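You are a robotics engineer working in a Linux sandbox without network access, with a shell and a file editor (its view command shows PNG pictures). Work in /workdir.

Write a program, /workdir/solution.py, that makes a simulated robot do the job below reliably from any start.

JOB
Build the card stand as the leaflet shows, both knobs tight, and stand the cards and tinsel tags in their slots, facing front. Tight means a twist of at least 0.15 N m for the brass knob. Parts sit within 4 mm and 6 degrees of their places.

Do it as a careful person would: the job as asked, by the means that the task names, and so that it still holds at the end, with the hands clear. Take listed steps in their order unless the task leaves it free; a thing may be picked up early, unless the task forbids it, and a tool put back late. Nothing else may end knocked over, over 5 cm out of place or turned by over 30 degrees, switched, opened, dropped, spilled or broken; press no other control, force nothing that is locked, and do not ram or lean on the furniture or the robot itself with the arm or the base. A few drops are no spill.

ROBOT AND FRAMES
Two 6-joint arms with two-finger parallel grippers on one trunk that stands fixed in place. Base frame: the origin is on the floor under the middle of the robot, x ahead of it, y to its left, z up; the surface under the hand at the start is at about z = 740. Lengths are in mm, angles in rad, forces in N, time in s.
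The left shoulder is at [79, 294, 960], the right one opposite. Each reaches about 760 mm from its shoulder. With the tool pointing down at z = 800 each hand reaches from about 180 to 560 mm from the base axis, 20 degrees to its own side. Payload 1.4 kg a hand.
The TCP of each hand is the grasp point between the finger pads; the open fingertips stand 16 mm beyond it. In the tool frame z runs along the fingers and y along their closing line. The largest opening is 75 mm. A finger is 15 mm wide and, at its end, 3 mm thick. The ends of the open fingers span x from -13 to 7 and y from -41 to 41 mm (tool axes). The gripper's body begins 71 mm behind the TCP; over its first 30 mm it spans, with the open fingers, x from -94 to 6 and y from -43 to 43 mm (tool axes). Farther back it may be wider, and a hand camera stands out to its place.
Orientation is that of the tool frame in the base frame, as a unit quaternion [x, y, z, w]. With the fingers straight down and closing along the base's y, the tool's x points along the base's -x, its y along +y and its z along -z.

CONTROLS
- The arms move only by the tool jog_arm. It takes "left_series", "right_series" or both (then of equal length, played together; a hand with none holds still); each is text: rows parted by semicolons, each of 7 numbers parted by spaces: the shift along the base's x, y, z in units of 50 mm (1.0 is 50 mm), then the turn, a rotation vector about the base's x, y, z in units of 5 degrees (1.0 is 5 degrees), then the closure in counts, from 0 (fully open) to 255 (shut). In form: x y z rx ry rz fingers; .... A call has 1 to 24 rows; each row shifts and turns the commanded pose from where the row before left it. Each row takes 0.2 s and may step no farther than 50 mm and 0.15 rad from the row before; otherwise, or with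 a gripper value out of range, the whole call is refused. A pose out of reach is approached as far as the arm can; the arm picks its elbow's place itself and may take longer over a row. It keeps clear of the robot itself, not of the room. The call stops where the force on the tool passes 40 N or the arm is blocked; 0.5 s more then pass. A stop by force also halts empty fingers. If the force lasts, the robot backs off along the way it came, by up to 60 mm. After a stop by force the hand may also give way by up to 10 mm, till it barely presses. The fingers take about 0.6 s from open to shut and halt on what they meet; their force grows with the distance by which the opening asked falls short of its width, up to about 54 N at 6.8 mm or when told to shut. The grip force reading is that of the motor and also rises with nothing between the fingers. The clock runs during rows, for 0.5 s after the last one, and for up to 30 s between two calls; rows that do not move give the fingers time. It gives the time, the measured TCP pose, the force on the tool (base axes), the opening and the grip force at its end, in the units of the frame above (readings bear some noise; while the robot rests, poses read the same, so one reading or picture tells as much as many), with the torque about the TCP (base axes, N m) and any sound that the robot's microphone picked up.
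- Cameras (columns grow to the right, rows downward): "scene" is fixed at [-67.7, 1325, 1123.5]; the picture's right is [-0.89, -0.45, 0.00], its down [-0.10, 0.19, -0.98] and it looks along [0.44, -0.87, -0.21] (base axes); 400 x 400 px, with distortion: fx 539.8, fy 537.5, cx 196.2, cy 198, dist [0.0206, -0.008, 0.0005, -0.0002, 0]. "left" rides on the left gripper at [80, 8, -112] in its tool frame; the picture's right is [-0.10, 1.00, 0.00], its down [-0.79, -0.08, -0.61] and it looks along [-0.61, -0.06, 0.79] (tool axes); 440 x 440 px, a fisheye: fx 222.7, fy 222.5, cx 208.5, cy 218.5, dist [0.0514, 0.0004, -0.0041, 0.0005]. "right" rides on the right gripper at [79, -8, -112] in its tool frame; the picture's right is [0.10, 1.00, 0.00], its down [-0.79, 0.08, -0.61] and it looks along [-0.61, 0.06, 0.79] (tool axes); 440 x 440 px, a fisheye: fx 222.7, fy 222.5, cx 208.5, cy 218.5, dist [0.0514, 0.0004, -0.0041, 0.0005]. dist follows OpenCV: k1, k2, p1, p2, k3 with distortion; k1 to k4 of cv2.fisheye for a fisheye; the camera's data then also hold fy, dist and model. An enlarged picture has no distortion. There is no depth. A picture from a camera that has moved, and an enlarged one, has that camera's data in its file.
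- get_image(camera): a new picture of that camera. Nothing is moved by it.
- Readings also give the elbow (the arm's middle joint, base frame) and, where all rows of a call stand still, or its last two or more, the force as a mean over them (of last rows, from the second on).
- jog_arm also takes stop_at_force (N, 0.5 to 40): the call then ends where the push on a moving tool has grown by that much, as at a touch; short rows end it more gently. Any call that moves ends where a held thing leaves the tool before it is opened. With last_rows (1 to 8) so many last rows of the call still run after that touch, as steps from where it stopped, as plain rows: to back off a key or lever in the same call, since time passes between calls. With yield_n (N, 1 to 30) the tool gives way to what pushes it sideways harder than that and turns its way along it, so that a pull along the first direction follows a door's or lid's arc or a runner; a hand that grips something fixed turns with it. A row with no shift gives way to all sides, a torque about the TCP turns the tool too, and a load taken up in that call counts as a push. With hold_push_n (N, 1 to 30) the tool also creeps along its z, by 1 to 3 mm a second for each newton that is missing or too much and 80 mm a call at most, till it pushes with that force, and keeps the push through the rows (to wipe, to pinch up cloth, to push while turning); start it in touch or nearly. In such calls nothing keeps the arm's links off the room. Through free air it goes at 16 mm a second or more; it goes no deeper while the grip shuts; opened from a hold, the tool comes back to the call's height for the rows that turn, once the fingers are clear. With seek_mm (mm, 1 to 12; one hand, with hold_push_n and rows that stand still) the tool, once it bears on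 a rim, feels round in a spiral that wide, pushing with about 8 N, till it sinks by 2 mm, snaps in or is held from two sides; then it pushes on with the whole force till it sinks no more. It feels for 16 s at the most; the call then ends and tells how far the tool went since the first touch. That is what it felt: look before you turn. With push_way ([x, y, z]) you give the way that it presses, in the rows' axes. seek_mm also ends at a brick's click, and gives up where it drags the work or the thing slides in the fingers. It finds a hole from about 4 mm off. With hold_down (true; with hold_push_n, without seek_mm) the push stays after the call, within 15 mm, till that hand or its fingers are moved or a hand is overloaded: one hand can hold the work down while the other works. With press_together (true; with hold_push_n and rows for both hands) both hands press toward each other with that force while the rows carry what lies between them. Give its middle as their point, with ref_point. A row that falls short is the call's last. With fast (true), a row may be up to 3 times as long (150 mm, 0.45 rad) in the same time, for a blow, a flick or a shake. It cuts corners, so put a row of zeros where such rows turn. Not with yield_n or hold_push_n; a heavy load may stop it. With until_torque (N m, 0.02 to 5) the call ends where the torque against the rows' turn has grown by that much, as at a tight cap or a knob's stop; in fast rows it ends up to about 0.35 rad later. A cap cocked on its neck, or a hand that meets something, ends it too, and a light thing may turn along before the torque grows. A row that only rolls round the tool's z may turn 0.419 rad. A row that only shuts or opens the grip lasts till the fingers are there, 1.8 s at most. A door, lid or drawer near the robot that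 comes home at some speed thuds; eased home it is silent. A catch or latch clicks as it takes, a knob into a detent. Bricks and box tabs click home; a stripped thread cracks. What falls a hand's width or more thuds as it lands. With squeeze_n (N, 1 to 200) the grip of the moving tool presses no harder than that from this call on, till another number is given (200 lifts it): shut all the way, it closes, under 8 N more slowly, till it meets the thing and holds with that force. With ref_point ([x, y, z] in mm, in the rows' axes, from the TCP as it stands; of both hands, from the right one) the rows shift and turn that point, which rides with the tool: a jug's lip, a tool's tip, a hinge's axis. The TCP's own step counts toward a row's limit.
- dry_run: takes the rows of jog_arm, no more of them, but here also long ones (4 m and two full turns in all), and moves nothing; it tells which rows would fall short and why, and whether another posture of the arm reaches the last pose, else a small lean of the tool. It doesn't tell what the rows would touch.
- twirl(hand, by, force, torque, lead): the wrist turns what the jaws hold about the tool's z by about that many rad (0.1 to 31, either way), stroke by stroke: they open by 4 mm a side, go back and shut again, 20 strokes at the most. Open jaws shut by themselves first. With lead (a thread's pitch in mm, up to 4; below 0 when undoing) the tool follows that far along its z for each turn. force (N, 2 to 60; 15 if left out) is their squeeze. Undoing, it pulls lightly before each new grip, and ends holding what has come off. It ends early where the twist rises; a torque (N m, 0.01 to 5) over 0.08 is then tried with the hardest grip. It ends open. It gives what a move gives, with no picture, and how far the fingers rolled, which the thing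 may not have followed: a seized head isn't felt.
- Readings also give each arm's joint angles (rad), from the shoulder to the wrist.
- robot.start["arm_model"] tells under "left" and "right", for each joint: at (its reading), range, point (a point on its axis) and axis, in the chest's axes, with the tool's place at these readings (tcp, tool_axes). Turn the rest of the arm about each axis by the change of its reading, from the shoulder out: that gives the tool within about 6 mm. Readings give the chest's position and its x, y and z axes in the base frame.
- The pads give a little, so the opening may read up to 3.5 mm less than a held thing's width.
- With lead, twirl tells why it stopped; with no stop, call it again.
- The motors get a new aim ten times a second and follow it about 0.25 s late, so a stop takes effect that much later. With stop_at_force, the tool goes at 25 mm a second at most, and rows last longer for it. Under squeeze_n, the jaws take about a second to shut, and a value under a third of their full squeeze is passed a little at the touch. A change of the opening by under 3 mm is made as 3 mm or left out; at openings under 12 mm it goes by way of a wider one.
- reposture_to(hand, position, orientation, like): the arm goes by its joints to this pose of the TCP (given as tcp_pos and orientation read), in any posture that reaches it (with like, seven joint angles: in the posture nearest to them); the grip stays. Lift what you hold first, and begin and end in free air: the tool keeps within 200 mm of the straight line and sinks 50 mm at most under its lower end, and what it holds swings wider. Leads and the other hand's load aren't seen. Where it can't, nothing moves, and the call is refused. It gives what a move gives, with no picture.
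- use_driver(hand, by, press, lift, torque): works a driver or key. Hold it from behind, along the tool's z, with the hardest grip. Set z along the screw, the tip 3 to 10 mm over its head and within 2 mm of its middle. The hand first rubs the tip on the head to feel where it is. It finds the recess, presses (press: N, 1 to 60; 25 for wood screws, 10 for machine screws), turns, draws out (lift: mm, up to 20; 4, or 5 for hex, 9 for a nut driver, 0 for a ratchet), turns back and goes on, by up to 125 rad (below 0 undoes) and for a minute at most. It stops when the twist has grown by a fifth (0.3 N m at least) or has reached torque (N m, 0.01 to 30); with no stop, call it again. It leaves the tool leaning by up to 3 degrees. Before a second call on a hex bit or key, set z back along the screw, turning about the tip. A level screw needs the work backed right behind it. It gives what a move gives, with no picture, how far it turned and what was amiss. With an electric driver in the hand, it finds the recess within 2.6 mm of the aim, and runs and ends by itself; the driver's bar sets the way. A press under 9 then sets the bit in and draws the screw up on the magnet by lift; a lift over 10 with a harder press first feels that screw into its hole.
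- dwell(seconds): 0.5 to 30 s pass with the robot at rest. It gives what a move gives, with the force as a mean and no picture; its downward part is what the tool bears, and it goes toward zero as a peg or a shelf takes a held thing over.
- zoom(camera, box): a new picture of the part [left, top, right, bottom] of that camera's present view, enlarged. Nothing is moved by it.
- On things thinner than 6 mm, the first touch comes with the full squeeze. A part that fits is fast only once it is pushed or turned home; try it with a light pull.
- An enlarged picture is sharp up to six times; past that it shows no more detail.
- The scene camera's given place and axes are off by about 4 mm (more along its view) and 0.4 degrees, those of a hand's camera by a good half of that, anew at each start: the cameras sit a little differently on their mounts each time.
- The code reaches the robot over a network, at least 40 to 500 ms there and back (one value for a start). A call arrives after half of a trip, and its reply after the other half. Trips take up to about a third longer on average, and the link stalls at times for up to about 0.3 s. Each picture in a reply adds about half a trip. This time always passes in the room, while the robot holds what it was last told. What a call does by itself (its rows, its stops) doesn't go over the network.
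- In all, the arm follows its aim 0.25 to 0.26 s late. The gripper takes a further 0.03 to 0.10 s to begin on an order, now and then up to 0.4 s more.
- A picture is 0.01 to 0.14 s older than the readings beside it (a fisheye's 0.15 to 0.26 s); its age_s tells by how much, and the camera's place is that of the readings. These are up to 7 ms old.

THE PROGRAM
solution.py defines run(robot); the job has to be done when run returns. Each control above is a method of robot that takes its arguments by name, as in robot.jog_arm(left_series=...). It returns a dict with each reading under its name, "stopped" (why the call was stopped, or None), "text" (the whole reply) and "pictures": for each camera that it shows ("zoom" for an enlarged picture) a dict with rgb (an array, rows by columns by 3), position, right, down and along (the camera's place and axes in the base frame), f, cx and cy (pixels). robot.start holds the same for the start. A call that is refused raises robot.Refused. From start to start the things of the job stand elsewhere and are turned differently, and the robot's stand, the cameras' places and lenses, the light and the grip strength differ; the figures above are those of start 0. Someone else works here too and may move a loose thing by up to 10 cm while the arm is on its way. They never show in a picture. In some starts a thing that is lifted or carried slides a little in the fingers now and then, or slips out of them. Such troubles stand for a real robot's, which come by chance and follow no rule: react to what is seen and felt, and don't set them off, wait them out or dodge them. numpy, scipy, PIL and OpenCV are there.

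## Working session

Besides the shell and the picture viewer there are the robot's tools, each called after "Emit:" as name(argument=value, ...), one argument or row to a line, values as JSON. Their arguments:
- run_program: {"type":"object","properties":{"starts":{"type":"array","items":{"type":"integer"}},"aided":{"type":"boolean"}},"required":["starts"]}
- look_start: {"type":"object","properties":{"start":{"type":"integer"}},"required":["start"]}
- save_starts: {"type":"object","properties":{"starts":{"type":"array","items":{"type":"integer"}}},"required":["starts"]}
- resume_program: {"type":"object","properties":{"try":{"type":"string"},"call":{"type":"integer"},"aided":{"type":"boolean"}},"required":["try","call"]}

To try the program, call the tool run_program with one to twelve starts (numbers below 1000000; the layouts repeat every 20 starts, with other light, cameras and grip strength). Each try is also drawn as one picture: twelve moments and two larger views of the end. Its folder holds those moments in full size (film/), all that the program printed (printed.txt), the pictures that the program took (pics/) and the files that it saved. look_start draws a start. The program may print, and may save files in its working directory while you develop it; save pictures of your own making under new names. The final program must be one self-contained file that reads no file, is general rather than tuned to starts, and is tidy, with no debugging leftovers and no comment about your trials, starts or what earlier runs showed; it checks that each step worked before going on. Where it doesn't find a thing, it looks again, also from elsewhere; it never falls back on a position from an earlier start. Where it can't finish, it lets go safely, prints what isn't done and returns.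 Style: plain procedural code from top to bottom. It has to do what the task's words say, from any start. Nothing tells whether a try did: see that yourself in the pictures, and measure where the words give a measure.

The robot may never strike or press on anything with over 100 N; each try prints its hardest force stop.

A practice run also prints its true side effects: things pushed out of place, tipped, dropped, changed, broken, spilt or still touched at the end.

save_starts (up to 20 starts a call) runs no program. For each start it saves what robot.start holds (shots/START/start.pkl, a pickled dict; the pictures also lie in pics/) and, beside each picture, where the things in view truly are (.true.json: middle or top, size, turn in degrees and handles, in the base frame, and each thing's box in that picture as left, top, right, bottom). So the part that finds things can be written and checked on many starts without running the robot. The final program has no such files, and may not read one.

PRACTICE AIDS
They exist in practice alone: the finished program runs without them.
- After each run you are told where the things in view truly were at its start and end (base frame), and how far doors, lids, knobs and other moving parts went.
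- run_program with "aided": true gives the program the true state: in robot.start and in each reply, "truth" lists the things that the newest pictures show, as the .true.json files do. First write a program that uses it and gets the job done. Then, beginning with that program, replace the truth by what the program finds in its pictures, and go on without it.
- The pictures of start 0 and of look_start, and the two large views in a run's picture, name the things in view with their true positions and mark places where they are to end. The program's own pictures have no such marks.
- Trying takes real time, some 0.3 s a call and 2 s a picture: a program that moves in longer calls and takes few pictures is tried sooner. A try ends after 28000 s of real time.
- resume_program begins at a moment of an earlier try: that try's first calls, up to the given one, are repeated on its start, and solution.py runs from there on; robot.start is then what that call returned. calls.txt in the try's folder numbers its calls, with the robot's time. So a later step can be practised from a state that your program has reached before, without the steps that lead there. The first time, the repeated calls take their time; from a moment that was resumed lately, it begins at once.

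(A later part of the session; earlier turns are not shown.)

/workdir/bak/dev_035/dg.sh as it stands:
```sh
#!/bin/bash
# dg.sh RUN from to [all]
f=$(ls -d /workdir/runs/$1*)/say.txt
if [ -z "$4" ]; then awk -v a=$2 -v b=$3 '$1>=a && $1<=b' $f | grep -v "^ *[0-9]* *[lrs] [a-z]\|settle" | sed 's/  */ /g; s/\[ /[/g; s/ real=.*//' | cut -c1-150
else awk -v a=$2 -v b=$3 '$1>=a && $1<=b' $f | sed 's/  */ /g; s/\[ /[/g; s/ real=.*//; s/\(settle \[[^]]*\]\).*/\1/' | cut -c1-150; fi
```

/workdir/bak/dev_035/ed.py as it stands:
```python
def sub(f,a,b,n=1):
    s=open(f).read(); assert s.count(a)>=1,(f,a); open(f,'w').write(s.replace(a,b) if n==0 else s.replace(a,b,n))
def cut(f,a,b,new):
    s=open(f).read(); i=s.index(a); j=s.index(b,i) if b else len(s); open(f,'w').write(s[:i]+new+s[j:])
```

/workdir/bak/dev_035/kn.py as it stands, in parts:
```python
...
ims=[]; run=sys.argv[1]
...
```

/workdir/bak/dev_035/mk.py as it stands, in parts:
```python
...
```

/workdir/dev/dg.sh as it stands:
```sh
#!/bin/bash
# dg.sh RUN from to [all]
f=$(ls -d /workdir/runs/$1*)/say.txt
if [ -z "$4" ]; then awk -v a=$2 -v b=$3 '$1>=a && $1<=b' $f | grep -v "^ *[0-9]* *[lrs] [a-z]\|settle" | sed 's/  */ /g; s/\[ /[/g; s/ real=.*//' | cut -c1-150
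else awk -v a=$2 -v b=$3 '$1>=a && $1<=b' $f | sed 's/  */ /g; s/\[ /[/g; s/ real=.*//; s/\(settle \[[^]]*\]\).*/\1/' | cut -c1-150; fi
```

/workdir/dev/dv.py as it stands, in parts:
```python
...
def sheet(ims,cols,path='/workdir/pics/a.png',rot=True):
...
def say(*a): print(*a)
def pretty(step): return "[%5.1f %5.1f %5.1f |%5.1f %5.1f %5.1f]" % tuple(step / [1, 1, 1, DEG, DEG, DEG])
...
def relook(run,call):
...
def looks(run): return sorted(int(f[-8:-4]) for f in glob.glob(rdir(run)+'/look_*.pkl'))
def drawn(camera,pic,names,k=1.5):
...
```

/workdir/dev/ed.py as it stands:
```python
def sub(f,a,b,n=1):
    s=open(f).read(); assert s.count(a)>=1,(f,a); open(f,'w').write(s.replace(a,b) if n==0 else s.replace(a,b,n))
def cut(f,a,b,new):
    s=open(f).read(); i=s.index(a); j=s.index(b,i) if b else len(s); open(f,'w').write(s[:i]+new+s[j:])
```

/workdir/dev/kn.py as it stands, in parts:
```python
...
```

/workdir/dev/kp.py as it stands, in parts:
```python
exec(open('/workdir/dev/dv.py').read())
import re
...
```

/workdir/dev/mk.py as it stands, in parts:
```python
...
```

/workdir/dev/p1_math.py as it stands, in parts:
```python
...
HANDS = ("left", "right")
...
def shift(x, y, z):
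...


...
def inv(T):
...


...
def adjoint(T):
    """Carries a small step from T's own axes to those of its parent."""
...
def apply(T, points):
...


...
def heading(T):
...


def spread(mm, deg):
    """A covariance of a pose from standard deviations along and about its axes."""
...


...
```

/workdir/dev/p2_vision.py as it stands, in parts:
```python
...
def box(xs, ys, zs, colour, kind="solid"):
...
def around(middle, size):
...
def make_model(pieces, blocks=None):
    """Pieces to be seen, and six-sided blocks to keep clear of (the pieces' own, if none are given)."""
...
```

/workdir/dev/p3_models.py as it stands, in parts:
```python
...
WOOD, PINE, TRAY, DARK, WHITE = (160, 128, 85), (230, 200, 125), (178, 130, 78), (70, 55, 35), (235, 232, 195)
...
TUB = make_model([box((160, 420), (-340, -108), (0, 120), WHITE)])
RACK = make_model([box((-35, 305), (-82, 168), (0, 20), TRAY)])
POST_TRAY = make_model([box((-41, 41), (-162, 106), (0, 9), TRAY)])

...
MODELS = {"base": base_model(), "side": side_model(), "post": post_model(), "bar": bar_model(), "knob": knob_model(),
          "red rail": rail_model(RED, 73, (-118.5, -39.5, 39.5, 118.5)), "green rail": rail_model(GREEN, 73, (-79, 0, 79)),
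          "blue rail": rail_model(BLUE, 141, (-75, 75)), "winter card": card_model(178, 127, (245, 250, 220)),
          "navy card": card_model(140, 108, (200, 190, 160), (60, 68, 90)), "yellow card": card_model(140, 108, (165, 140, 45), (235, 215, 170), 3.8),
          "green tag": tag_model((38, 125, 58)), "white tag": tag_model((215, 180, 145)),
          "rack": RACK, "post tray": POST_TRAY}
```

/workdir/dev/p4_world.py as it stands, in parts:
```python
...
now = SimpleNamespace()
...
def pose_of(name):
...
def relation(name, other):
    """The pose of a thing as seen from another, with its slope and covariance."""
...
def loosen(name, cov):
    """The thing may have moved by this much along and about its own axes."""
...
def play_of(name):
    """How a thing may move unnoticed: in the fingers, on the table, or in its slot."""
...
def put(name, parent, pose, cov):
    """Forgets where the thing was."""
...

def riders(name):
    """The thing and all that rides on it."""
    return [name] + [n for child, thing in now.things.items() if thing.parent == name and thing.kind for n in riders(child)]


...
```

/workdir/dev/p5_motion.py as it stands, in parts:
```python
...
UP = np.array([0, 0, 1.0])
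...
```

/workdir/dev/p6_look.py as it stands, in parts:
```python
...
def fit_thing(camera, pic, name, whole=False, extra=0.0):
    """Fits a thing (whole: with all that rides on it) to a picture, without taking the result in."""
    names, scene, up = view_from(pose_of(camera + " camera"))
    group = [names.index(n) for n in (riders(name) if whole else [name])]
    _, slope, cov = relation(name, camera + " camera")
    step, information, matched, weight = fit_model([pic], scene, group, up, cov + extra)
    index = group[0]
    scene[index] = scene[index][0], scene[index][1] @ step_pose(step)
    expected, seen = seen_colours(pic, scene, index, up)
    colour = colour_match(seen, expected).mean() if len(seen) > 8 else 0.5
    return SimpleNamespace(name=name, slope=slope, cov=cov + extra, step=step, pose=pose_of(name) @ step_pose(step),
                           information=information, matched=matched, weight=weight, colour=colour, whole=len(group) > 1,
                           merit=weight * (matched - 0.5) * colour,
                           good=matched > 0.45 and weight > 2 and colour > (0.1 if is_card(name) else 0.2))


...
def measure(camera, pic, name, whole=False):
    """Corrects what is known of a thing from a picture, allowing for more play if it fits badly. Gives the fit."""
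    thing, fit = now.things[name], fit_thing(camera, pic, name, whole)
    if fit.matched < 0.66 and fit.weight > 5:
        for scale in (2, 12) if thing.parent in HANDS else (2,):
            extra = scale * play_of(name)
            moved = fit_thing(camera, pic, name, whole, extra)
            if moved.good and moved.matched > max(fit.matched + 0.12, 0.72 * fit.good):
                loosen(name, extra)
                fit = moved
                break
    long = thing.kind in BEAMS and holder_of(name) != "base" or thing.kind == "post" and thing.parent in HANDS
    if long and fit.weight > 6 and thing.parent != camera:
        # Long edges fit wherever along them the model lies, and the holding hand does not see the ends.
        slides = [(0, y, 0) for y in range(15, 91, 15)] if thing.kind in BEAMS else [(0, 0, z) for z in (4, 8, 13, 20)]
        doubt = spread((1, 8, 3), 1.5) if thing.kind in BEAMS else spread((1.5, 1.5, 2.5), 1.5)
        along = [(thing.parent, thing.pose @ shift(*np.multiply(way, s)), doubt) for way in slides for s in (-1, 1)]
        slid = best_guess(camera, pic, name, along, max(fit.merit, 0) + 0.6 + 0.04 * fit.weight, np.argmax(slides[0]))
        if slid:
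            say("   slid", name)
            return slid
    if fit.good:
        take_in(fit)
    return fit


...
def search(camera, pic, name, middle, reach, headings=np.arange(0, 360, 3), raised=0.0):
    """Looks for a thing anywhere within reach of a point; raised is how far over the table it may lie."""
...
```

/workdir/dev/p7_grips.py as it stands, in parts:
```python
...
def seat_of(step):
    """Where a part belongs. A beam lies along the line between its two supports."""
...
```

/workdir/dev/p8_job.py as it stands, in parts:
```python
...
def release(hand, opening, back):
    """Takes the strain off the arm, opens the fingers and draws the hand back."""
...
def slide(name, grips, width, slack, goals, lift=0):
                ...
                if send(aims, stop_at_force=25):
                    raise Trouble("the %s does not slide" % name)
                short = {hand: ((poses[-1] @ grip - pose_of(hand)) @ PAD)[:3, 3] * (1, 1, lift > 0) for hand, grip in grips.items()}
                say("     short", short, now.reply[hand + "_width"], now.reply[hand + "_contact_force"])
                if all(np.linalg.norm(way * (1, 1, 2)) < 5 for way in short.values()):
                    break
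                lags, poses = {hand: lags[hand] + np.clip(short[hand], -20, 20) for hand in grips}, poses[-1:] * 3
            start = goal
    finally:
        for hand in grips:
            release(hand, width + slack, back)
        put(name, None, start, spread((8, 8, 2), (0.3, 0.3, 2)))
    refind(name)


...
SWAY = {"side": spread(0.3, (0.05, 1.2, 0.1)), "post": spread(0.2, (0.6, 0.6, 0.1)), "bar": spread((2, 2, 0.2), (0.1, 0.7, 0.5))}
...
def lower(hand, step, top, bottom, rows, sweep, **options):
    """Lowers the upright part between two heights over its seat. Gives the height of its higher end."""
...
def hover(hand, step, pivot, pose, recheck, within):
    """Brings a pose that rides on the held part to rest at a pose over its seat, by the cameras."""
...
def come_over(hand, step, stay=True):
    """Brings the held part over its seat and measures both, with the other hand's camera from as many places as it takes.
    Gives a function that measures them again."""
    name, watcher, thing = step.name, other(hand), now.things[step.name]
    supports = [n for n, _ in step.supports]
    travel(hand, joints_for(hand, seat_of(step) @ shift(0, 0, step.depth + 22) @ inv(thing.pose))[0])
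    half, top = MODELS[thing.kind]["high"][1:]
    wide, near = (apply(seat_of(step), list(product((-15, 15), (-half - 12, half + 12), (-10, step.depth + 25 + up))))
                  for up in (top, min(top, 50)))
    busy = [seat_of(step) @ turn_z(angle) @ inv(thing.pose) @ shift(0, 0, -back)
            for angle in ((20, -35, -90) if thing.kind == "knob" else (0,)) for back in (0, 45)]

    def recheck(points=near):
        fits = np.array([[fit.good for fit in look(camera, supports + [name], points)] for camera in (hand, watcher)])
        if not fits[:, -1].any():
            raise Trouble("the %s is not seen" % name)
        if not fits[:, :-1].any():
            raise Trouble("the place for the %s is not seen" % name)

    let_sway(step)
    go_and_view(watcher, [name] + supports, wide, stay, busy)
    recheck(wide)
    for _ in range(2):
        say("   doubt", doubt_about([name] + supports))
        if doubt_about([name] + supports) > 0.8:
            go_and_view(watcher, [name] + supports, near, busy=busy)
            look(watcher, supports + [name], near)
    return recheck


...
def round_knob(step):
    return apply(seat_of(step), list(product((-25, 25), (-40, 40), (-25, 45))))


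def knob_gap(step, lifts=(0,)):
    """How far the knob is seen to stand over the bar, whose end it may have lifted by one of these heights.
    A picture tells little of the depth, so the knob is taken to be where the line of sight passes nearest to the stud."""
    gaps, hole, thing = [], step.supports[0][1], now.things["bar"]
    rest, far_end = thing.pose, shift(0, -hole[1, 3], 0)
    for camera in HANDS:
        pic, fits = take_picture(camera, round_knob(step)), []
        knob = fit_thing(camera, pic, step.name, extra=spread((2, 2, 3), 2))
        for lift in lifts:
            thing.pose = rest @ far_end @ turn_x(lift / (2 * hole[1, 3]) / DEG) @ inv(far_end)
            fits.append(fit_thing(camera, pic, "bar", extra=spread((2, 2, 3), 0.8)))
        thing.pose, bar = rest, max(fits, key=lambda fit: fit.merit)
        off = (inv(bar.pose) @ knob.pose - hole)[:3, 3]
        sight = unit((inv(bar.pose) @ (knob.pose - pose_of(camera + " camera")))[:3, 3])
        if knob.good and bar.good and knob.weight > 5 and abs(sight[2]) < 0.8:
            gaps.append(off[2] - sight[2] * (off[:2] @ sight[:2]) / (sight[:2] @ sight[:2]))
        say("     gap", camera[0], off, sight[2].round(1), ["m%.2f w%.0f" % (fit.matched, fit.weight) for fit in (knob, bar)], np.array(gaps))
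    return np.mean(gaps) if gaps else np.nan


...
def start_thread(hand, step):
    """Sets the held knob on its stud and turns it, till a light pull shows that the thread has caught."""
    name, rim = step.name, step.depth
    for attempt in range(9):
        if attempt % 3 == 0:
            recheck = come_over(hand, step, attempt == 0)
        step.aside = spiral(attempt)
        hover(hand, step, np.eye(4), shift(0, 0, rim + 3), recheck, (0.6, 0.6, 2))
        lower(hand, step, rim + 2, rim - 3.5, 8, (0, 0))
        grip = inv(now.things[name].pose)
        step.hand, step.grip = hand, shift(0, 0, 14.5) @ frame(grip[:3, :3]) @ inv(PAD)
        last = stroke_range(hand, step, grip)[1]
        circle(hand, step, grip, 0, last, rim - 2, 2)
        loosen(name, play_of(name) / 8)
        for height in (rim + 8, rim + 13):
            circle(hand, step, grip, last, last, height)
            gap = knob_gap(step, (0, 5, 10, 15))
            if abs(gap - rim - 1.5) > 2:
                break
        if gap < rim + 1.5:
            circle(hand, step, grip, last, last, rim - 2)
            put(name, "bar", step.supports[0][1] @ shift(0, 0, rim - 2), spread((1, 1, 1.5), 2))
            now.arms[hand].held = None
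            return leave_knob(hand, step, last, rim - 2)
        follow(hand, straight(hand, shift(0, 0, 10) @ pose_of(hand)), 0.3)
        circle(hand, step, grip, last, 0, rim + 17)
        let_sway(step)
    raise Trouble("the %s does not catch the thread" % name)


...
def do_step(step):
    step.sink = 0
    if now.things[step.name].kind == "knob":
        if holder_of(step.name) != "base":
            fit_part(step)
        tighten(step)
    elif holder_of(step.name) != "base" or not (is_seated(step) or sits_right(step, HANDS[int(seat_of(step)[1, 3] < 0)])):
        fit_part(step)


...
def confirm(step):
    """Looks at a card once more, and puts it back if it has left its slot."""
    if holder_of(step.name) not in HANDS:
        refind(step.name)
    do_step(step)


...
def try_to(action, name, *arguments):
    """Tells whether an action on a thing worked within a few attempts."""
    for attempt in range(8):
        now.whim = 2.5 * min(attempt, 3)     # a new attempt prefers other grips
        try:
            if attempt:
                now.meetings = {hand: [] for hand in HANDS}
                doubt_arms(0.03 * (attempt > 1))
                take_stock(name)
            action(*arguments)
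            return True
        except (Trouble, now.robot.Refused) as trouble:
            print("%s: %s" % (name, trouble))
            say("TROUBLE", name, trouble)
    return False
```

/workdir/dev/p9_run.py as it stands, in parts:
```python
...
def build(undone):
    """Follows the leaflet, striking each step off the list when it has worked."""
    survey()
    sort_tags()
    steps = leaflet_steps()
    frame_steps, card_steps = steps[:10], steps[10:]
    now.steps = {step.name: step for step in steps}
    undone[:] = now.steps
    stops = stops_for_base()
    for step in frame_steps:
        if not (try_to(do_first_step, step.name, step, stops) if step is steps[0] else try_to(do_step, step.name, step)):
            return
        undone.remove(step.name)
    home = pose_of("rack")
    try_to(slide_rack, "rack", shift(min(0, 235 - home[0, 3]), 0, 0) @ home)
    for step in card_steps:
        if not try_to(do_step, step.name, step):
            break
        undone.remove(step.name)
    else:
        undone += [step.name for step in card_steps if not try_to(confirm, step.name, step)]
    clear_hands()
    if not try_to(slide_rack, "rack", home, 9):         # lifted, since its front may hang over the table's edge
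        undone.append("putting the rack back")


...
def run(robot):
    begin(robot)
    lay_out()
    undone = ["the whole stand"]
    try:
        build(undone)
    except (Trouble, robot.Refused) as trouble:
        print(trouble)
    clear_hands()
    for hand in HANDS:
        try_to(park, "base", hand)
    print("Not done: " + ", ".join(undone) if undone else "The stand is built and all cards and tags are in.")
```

```bash
cd /workdir/dev; cat > /tmp/e.py <<'E'
exec(open('/workdir/dev/ed.py').read())
sub('p3_models.py','''RACK = make_model([box((-35, 305), (-82, 168), (0, 20), TRAY)])''',
'''RACK = make_model([box((-35, 305), (-82, 168), (0, 20), TRAY)]
                  + [box(around(x, 10.2), around(0, 121), (20, 20.05), DARK, "mark") for x in (0, 80)])''')
sub('p8_job.py','''    finally:
        for hand in grips:
            release(hand, width + slack, back)
        put(name, None, start, spread((8, 8, 2), (0.3, 0.3, 2)))''','''    finally:
        hand = next(iter(grips))
        put(name, None, shift(*(pose_of(hand) @ inv(grips[hand]) - start)[:2, 3], 0) @ start, spread((8, 8, 2), (0.3, 0.3, 2)))
        for hand in grips:
            release(hand, width + slack, back)''')
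# bar and posts as one
sub('p6_look.py','''    group = [names.index(n) for n in (riders(name) if whole else [name])]
''','''    group = [names.index(n) for n in riders(name) if whole or n == name or name == "bar" and now.things[n].kind == "post"]
''')
sub('p6_look.py','whole=len(group) > 1,','whole=whole and len(group) > 1,')
sub('p6_look.py','''"""Fits a thing (whole: with all that rides on it) to a picture, without taking the result in."""''',
 '''"""Fits a thing (whole: with all that rides on it; the bar always with its posts) to a picture, without taking the result in."""''')
sub('p8_job.py','''    if now.things[step.name].kind == "knob":
        if holder_of''','''    if now.things[step.name].kind == "knob":
        for k, y in enumerate((148, -148)):      # the posts sway with the bar now, and show best where its holes are
            put("post %d" % k, "bar", shift(0, y, -170), spread(0.1, 0.1))
        if holder_of''')
# slides of posts
sub('p6_look.py','for z in (4, 8, 13, 20)]','for z in (4, 8)]')
sub('p6_look.py','max(fit.merit, 0) + 0.6 + 0.04 * fit.weight','max(fit.merit, 0) + 1 + 0.04 * fit.weight')
# blame
sub('p6_look.py','''                loosen(name, extra)
                fit = moved''','''                loosen(name, extra)
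                if name == "base" and riders(name)[1:]:
                    doubt_posture(camera, name, 3 * extra)
                fit = moved''')
sub('p4_world.py','''def riders(name):''','''def doubt_posture(hand, name, cov):
    """The arm may err so much in its present posture that a thing seems to have moved by this."""
    rest, turn = slice(now.arms[hand].at.stop - 6, now.arms[hand].at.stop), adjoint(relation(name, hand)[0])
    now.cov[rest, rest] += turn @ cov @ turn.T


def riders(name):''')
# knob
sub('p8_job.py','''        hover(hand, step, np.eye(4), shift(0, 0, rim + 3), recheck, (0.6, 0.6, 2))
        lower(hand, step, rim + 2, rim - 3.5, 8, (0, 0))
''','''        hover(hand, step, np.eye(4), shift(0, 0, rim + 6), recheck, (0.8, 0.8, 2))
        if lower(hand, step, rim + 5, rim - 2.5, 9, (0, 0)) > rim - 1:       # it stands on the stud's tip: feel round
            lower(hand, step, rim - 2.5, rim - 2.5, 24, (5, 5), push=-0.8 * UP)
''')
sub('p8_job.py','''    return np.mean(gaps) if gaps else np.nan''','''    return np.nan if not gaps else np.mean(gaps) if np.ptp(gaps) < 4 else max(gaps)''')
sub('p9_run.py','''    for step in frame_steps:
''','''    for step in frame_steps:
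        if step.name == "bar":                           # the posts have gone in close behind the rails
            undone += [rail.name for rail in steps[2:5] if not try_to(confirm, rail.name, rail)]
''')
sub('p8_job.py','"""Looks at a card once more, and puts it back if it has left its slot."""','"""Looks at a part once more, and puts it back if it has left its seat."""')
sub('p8_job.py','''        except (Trouble, now.robot.Refused) as trouble:
            print("%s: %s" % (name, trouble))
            say("TROUBLE", name, trouble)''','''        except Exception as trouble:
            print("%s: %s" % (name, trouble))
            say("TROUBLE", name, trouble if isinstance(trouble, Trouble) else traceback.format_exc())''')
sub('p9_run.py','except (Trouble, robot.Refused) as trouble:','except Exception as trouble:')
E
python3 /tmp/e.py; sed -n '/^def fit_model/,/^def /p' p2_vision.py; cat > /tmp/j.py <<'E'
exec(open('/workdir/dev/dv.py').read())
run='035_start94'; ims=[]
for cs in ((327,328,330,331),(343,344),(354,355),(368,369,371,372),(410,411,412,414,415)):
    keep=None
    for c in cs:
        if c not in looks(run): continue
        camera,pic=relook(run,c)
        if keep is None:
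            B=relation('post 0','base')[0]; 
            for k,y in enumerate((148,-148)): put('post %d'%k,'bar',shift(0,y,-170),spread(.1,.1))
            if c>330: now.things['bar'].pose=bar0; loosen('bar',SWAY['bar'])
            else: bar0=now.things['bar'].pose
        else:
            now.cov=keep[0]
            for n,(p,T) in keep[1].items(): now.things[n].pose=T; now.things[n].parent=p
            for h in HANDS: now.arms[h].error[:]=keep[2][h]
        fits=[measure(camera,pic,n) for n in ('bar','knob 0')]
        keep=now.cov,{n:(t.parent,t.pose) for n,t in now.things.items()},{h:now.arms[h].error.copy() for h in HANDS}
        print(c,camera[0],['m%.2f w%.0f'%(f.matched,f.weight) for f in fits],pretty(fits[0].step),'knob-hole',(inv(pose_of('bar'))@pose_of('knob 0'))[:3,3]-(0,148,20))
        if c in (330,331,343,344,354,355,371,372): ims.append(drawn(camera,pic,['bar','post 0'],.75))
sheet(ims,4,rot=False)
E
python3 /tmp/j.py
```

```text
def fit_model(pics, scene, group, up, cov):
    """Fits a rigid group of the scene to pictures from one place. Gives the step from its expected pose,
    what the pictures tell of that step, the share of edge points that lie on an edge, and their weight."""
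    expected = scene[group[0]][1]
    cov = cov + spread(0.02, 0.01)
    C, prior, window = expected, np.linalg.inv(cov), cov
    for stage in range(4):
        moved = [(model, C @ inv(expected) @ T if i in group else T) for i, (model, T) in enumerate(scene)]
        parts = [p for p in (edge_samples(pic, moved, group, up, window) for pic in pics) if p]
        if not parts:
            return np.zeros(6), np.zeros((6, 6)), 0.0, 0
        found = {key: np.concatenate([p[key] for p in parts]) for key in parts[0]}
        mean = pose_step(inv(C) @ expected)
        starts, sigma = search_starts(found, mean, cov, 10) if stage == 0 else ([np.zeros(6)], 2.0 if stage == 1 else 1.0)
        sigmas = list(np.geomspace(sigma, 1.0, 6)) + [0.8, 0.7, 0.7]
        d, information, _ = max((slide_to_edges(found, s, mean, prior, sigmas) for s in starts), key=lambda r: r[2])
        C = C @ step_pose(d)
        window = cov * 0.05
        if stage and np.abs(found["J"] @ d).mean() < 0.4:
            break
    total = edge_match(found, found["J"] @ d, 0.8)[0]
    matched = ((total > 0.08) * found["share"]).sum() / found["share"].sum()
    return pose_step(inv(expected) @ C), information, matched, found["share"].sum()


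# ---------------------------------------------------------------- colours, and the search for a thing on the table

def seen_colours(pic, scene, index, up, count=400):
327 l ['m0.75 w28', 'm0.91 w17'] [  2.4   1.3  -0.3 | -0.1   0.1  -0.1] knob-hole [-2.18  0.26 28.79]
328 r ['m0.83 w49', 'm0.95 w8'] [ -1.2   1.4  -0.5 |  0.1   0.4   0.1] knob-hole [-1.37  0.39 28.3 ]
330 l ['m0.79 w25', 'm0.90 w16'] [ -0.3  -3.5  -0.4 | -0.2   0.2  -0.7] knob-hole [0.02 2.29 9.07]
331 r ['m0.72 w45', 'm0.84 w8'] [  1.0   0.9  -0.4 |  0.5   0.4   1.0] knob-hole [1.61 2.56 8.33]
343 l ['m0.72 w25', 'm0.88 w16'] [  0.8  -1.0  -0.4 | -0.1   0.4  -0.4] knob-hole [-0.56  3.1   9.04]
344 r ['m0.78 w46', 'm0.86 w8'] [ -0.4   1.7  -0.1 |  0.1   0.2   0.3] knob-hole [0.5  3.22 8.6 ]
354 l ['m0.76 w25', 'm0.93 w16'] [  0.6  -0.5  -0.1 | -0.1   0.5  -0.3] knob-hole [-0.62  5.77  9.91]
355 r ['m0.76 w47', 'm0.87 w8'] [  0.2   1.8   0.1 |  0.1   0.1   0.1] knob-hole [0.35 5.86 9.54]
368 l ['m0.90 w26', 'm0.97 w16'] [  1.1  -0.5  -0.5 |  0.0   0.0  -0.0] knob-hole [ 2.75  6.29 30.42]
369 r ['m0.80 w48', 'm1.00 w8'] [ -1.0   1.8  -0.1 |  0.1   0.3  -0.0] knob-hole [ 3.6   6.38 29.94]
371 l ['m0.72 w24', 'm0.86 w16'] [  0.2  -0.7  -0.2 |  0.1   0.1  -0.0] knob-hole [0.42 6.58 8.44]
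372 r ['m0.69 w48', 'm0.74 w8'] [ -0.3   1.2   0.0 |  0.0   0.1  -0.1] knob-hole [0.42 6.57 8.42]
410 l ['m0.82 w27', 'm0.94 w16'] [  0.8   0.0   0.3 | -0.1  -0.0  -0.0] knob-hole [ 3.98  3.79 31.55]
411 r ['m0.70 w46', 'm0.98 w8'] [ -0.5   0.5  -0.3 |  0.1  -0.7  -0.3] knob-hole [ 5.49  3.96 31.04]
412 r ['m0.70 w46', 'm0.92 w9'] [  0.1   0.4  -0.1 |  0.0  -0.2   0.1] knob-hole [ 5.73  3.97 31.  ]
415 l ['m0.84 w24', 'm0.91 w16'] [ -0.1  -0.3  -0.1 | -0.0   0.3  -0.1] knob-hole [1.52 7.05 8.24]
```

View /workdir/pics/a.png

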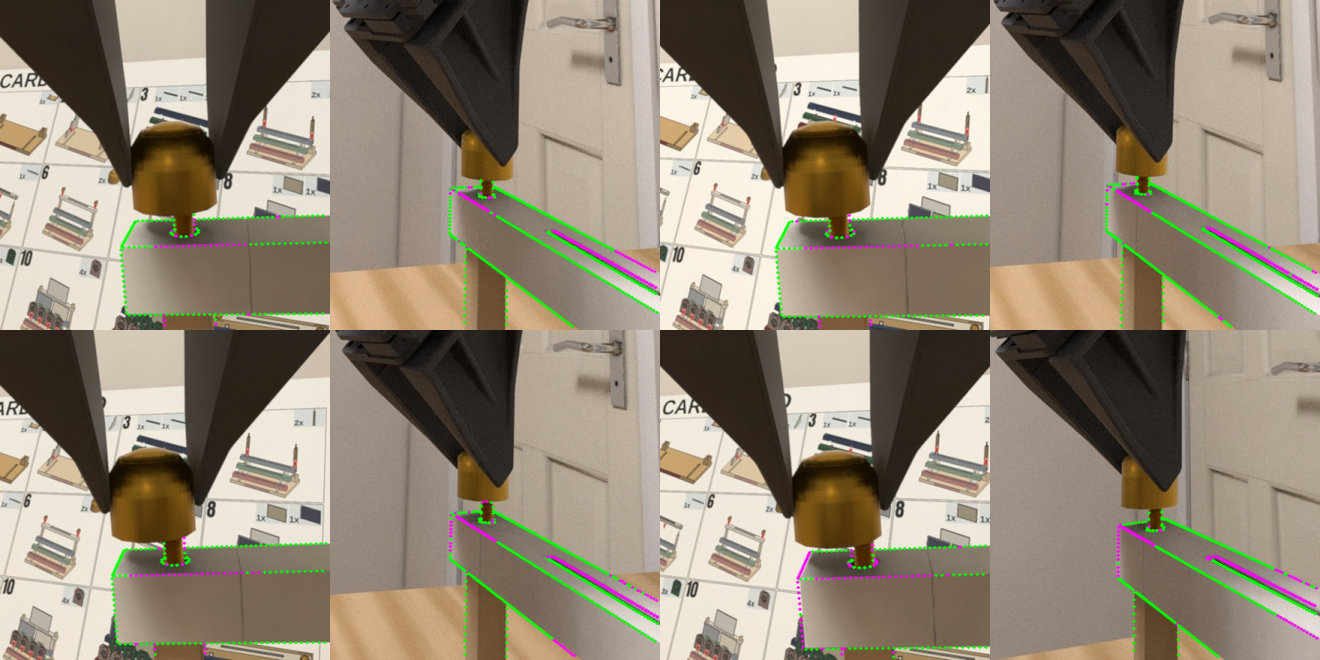

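```bash
cd /workdir/dev; cat > /tmp/e.py <<'E'
exec(open('/workdir/dev/ed.py').read())
sub('p8_job.py','''    half, top = MODELS[thing.kind]["high"][1:]
    wide, near = (apply(seat_of(step), list(product((-15, 15), (-half - 12, half + 12), (-10, step.depth + 25 + up))))''',
'''    (half, top), low = MODELS[thing.kind]["high"][1:], -40 if thing.kind == "knob" else -10
    wide, near = (apply(seat_of(step), list(product((-15, 15), (-half - 12, half + 12), (low, step.depth + 25 + up))))''')
sub('p8_job.py','(-40, 40), (-25, 45))','(-40, 40), (-40, 45))')
E
python3 /tmp/e.py; cat > x9.py <<'E'
def experiment():
    for name in ("knob 0", "knob 1", "winter card"):
        print(name, try_to(do_step, name, now.steps[name]))
E
python3 mk.py x9.py 035_start94 315; cat > /tmp/j.py <<'E'
exec(open('/workdir/dev/dv.py').read())
for run,c in (('035_start91',6),('035_start88',6),('035_start90',6),('035_start91',1075),('035_start91',1091),('035_start91',1102),('035_start91',1113),('035_start91',1126),('035_start91',1160)):
    c=min(looks(run),key=lambda k:abs(k-c+.1)); camera,pic=relook(run,c)
    if c<10: f=search(camera,pic,'rack',(310,-340),170,np.arange(-30,31,3))
    else:
        loosen('rack',play_of('rack')); place=pose_of('rack'); f=measure(camera,pic,'rack',whole=True); print('   here m%.2f'%f.matched,end='')
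        if not f.good or f.matched<.66: f=search(camera,pic,'rack',place[:2,3],130,heading(place)+np.arange(-30,31,3))
    print(run,c,f and 'm%.2f w%.0f'%(f.matched,f.weight),pose_of('rack')[:3,3])
E
python3 /tmp/j.py
```

```text
2416 lines
035_start91 6 m0.85 w212 [ 359.29 -282.72  739.98]
035_start88 6 m0.82 w218 [ 356.41 -325.28  739.99]
035_start90 6 m0.84 w243 [ 326.15 -375.21  739.98]
   here m0.98035_start91 1075 m0.98 w34 [ 237.15 -283.86  739.24]
   here m0.54035_start91 1091 m0.94 w35 [ 353.53 -282.73  739.96]
   here m0.59035_start91 1102 m0.97 w29 [ 349.16 -283.49  739.93]
   here m0.57035_start91 1113 m0.93 w45 [ 356.43 -281.59  739.99]
   here m0.53035_start91 1126 m0.91 w34 [ 349.69 -280.08  739.97]
   here m0.52035_start91 1160 m0.99 w31 [ 350.61 -280.06  739.94]
```

Emit:
resume_program(
  try="035_start94",
  call=315,
)

```text
start 94: the program ran to its end; ended at 1602 s after 400 calls; force stops 0; side effects: none; picture: runs/037_start94/film.png
truly, at the start (base frame, mm): stand base middle [596.0, -41.0, 768.0], turned -93.0 degrees; stepped side middle [393.0, -436.0, 804.0], turned -89.0 degrees; stepped side middle [473.0, -435.0, 804.0], turned -89.0 degrees; red rail middle [539.0, 252.0, 770.0], turned 2.0 degrees; green rail middle [519.0, 386.0, 765.0], turned 21.0 degrees; blue rail middle [541.0, 200.0, 770.0], turned 2.0 degrees; post middle [375.0, 15.0, 753.0], turned 95.0 degrees; post middle [419.0, 19.0, 753.0], turned 95.0 degrees; top bar middle [537.0, 304.0, 767.0], turned 2.0 degrees; tinsel tag middle [412.0, -312.0, 795.0], turned -89.0 degrees; tinsel tag middle [455.0, -312.0, 795.0], turned -89.0 degrees; tinsel tag middle [541.0, -311.0, 795.0], turned -89.0 degrees; tinsel tag middle [626.0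, -310.0, 795.0], turned -89.0 degrees; tinsel tag middle [369.0, -313.0, 795.0], turned -89.0 degrees; tinsel tag middle [498.0, -312.0, 795.0], turned -89.0 degrees; tinsel tag middle [584.0, -311.0, 795.0], turned -89.0 degrees
truly, at the end (base frame, mm): stand base middle [507.0, -41.0, 768.0], turned -87.0 degrees; stepped side middle [483.0, 76.0, 806.0], turned 3.0 degrees; stepped side middle [495.0, -159.0, 806.0], turned 3.0 degrees; red rail middle [449.0, -44.0, 787.0], turned -87.0 degrees; green rail middle [489.0, -41.0, 825.0], turned -87.0 degrees; blue rail middle [529.0, -40.0, 863.0], turned -87.0 degrees; post middle [565.0, 111.0, 865.0], turned -89.0 degrees; post middle [581.0, -184.0, 865.0], turned -179.0 degrees; top bar middle [572.0, -37.0, 946.0], turned -87.0 degrees; tinsel tag middle [412.0, -312.0, 795.0], turned -89.0 degrees; tinsel tag middle [454.0, -312.0, 795.0], turned -89.0 degrees; tinsel tag middle [540.0, -311.0, 795.0], turned -89.0 degrees; tinsel tag middle [626.0, -310.0, 795.0], turned -89.0 degrees; tinsel tag middle [368.0, -313.0, 795.0], turned -89.0 degrees; tinsel tag middle [498.0, -312.0, 795.0], turned -89.0 degrees; tinsel tag middle [583.0, -311.0, 795.0], turned -89.0 degrees
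knob 0 True
knob 1 True
winter card: no grip on the winter card
winter card: no grip on the winter card
winter card: no grip on the winter card
winter card: no grip on the winter card
winter card: no grip on the winter card
winter card: no grip on the winter card
winter card: no grip on the winter card
winter card: no grip on the winter card
winter card False
```

```bash
cd /workdir/dev; ./dg.sh 037 315 720 | grep "glide\|gap\|==" | awk '/== tighten/{t=1} /== do_step/{t=0} !t||/==/' | head -24 | cut -c1-110; mkdir -p ../bak/dev_038; cp *.py ../bak/dev_038/; python3 mk.py
df -h /workdir | tail -1; rm -rf ../runs/02[7-9]* ../runs/03[0-3]*
```

```text
 315 == do_step knob 0 t=684
 335 glide [-0.8 0.4 8.5 | -0.0 0.1 -0.0] [8.5 8.5] [2.7, -2.0, -0.1]
 336 glide [-1.3 1.2 6.4 | 0.2 0.2 0.1] [6.4 6.5] [1.1, -1.1, 1.4]
 339 gap l [1.5 0.9 5.2] -0.3 ['m0.89 w13', 'm0.73 w42'] [4.9]
 340 gap r [-0.4 0.6 6.3] -0.2 ['m0.84 w11', 'm0.73 w49'] [4.9 6.4]
 345 == tighten knob 0 t=752
 492 == do_step knob 1 t=1094
 512 glide [2.0 -0.1 7.8 | 0.1 -0.6 -0.1] [7.8 7.8] [1.8, 0.0, 2.1]
 513 glide [1.6 0.9 7.4 | 0.1 -0.5 0.0] [7.4 7.4] [1.0, -0.6, 1.8]
 516 gap l [1.3 5.3 14.9] -0.1 ['m0.96 w10', 'm0.86 w60'] [14.3]
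 517 gap r [-0.1 1.8 15.2] -0.3 ['m0.93 w14', 'm0.85 w37'] [14.3 14.8]
 526 glide [-1.2 0.9 6.4 | 0.1 0.3 -0.0] [6.4 6.5] [1.3, -0.7, 1.1]
 529 gap l [-0.6 4.5 6.6] -0.1 ['m0.88 w10', 'm0.76 w58'] [5.9]
 530 gap r [-0.7 0.9 5.3] -0.3 ['m0.91 w14', 'm0.74 w33'] [5.9 4.9]
 535 == tighten knob 1 t=1183
 685 == do_step winter card t=1533
 689 == do_step winter card t=1540
 693 == do_step winter card t=1548
 697 == do_step winter card t=1559
 702 == do_step winter card t=1572
 706 == do_step winter card t=1580
 711 == do_step winter card t=1593
 715 == do_step winter card t=1601
 715 == end t=1601
2413 lines
/dev/vda        252G  7.9G   74G  10% /
```

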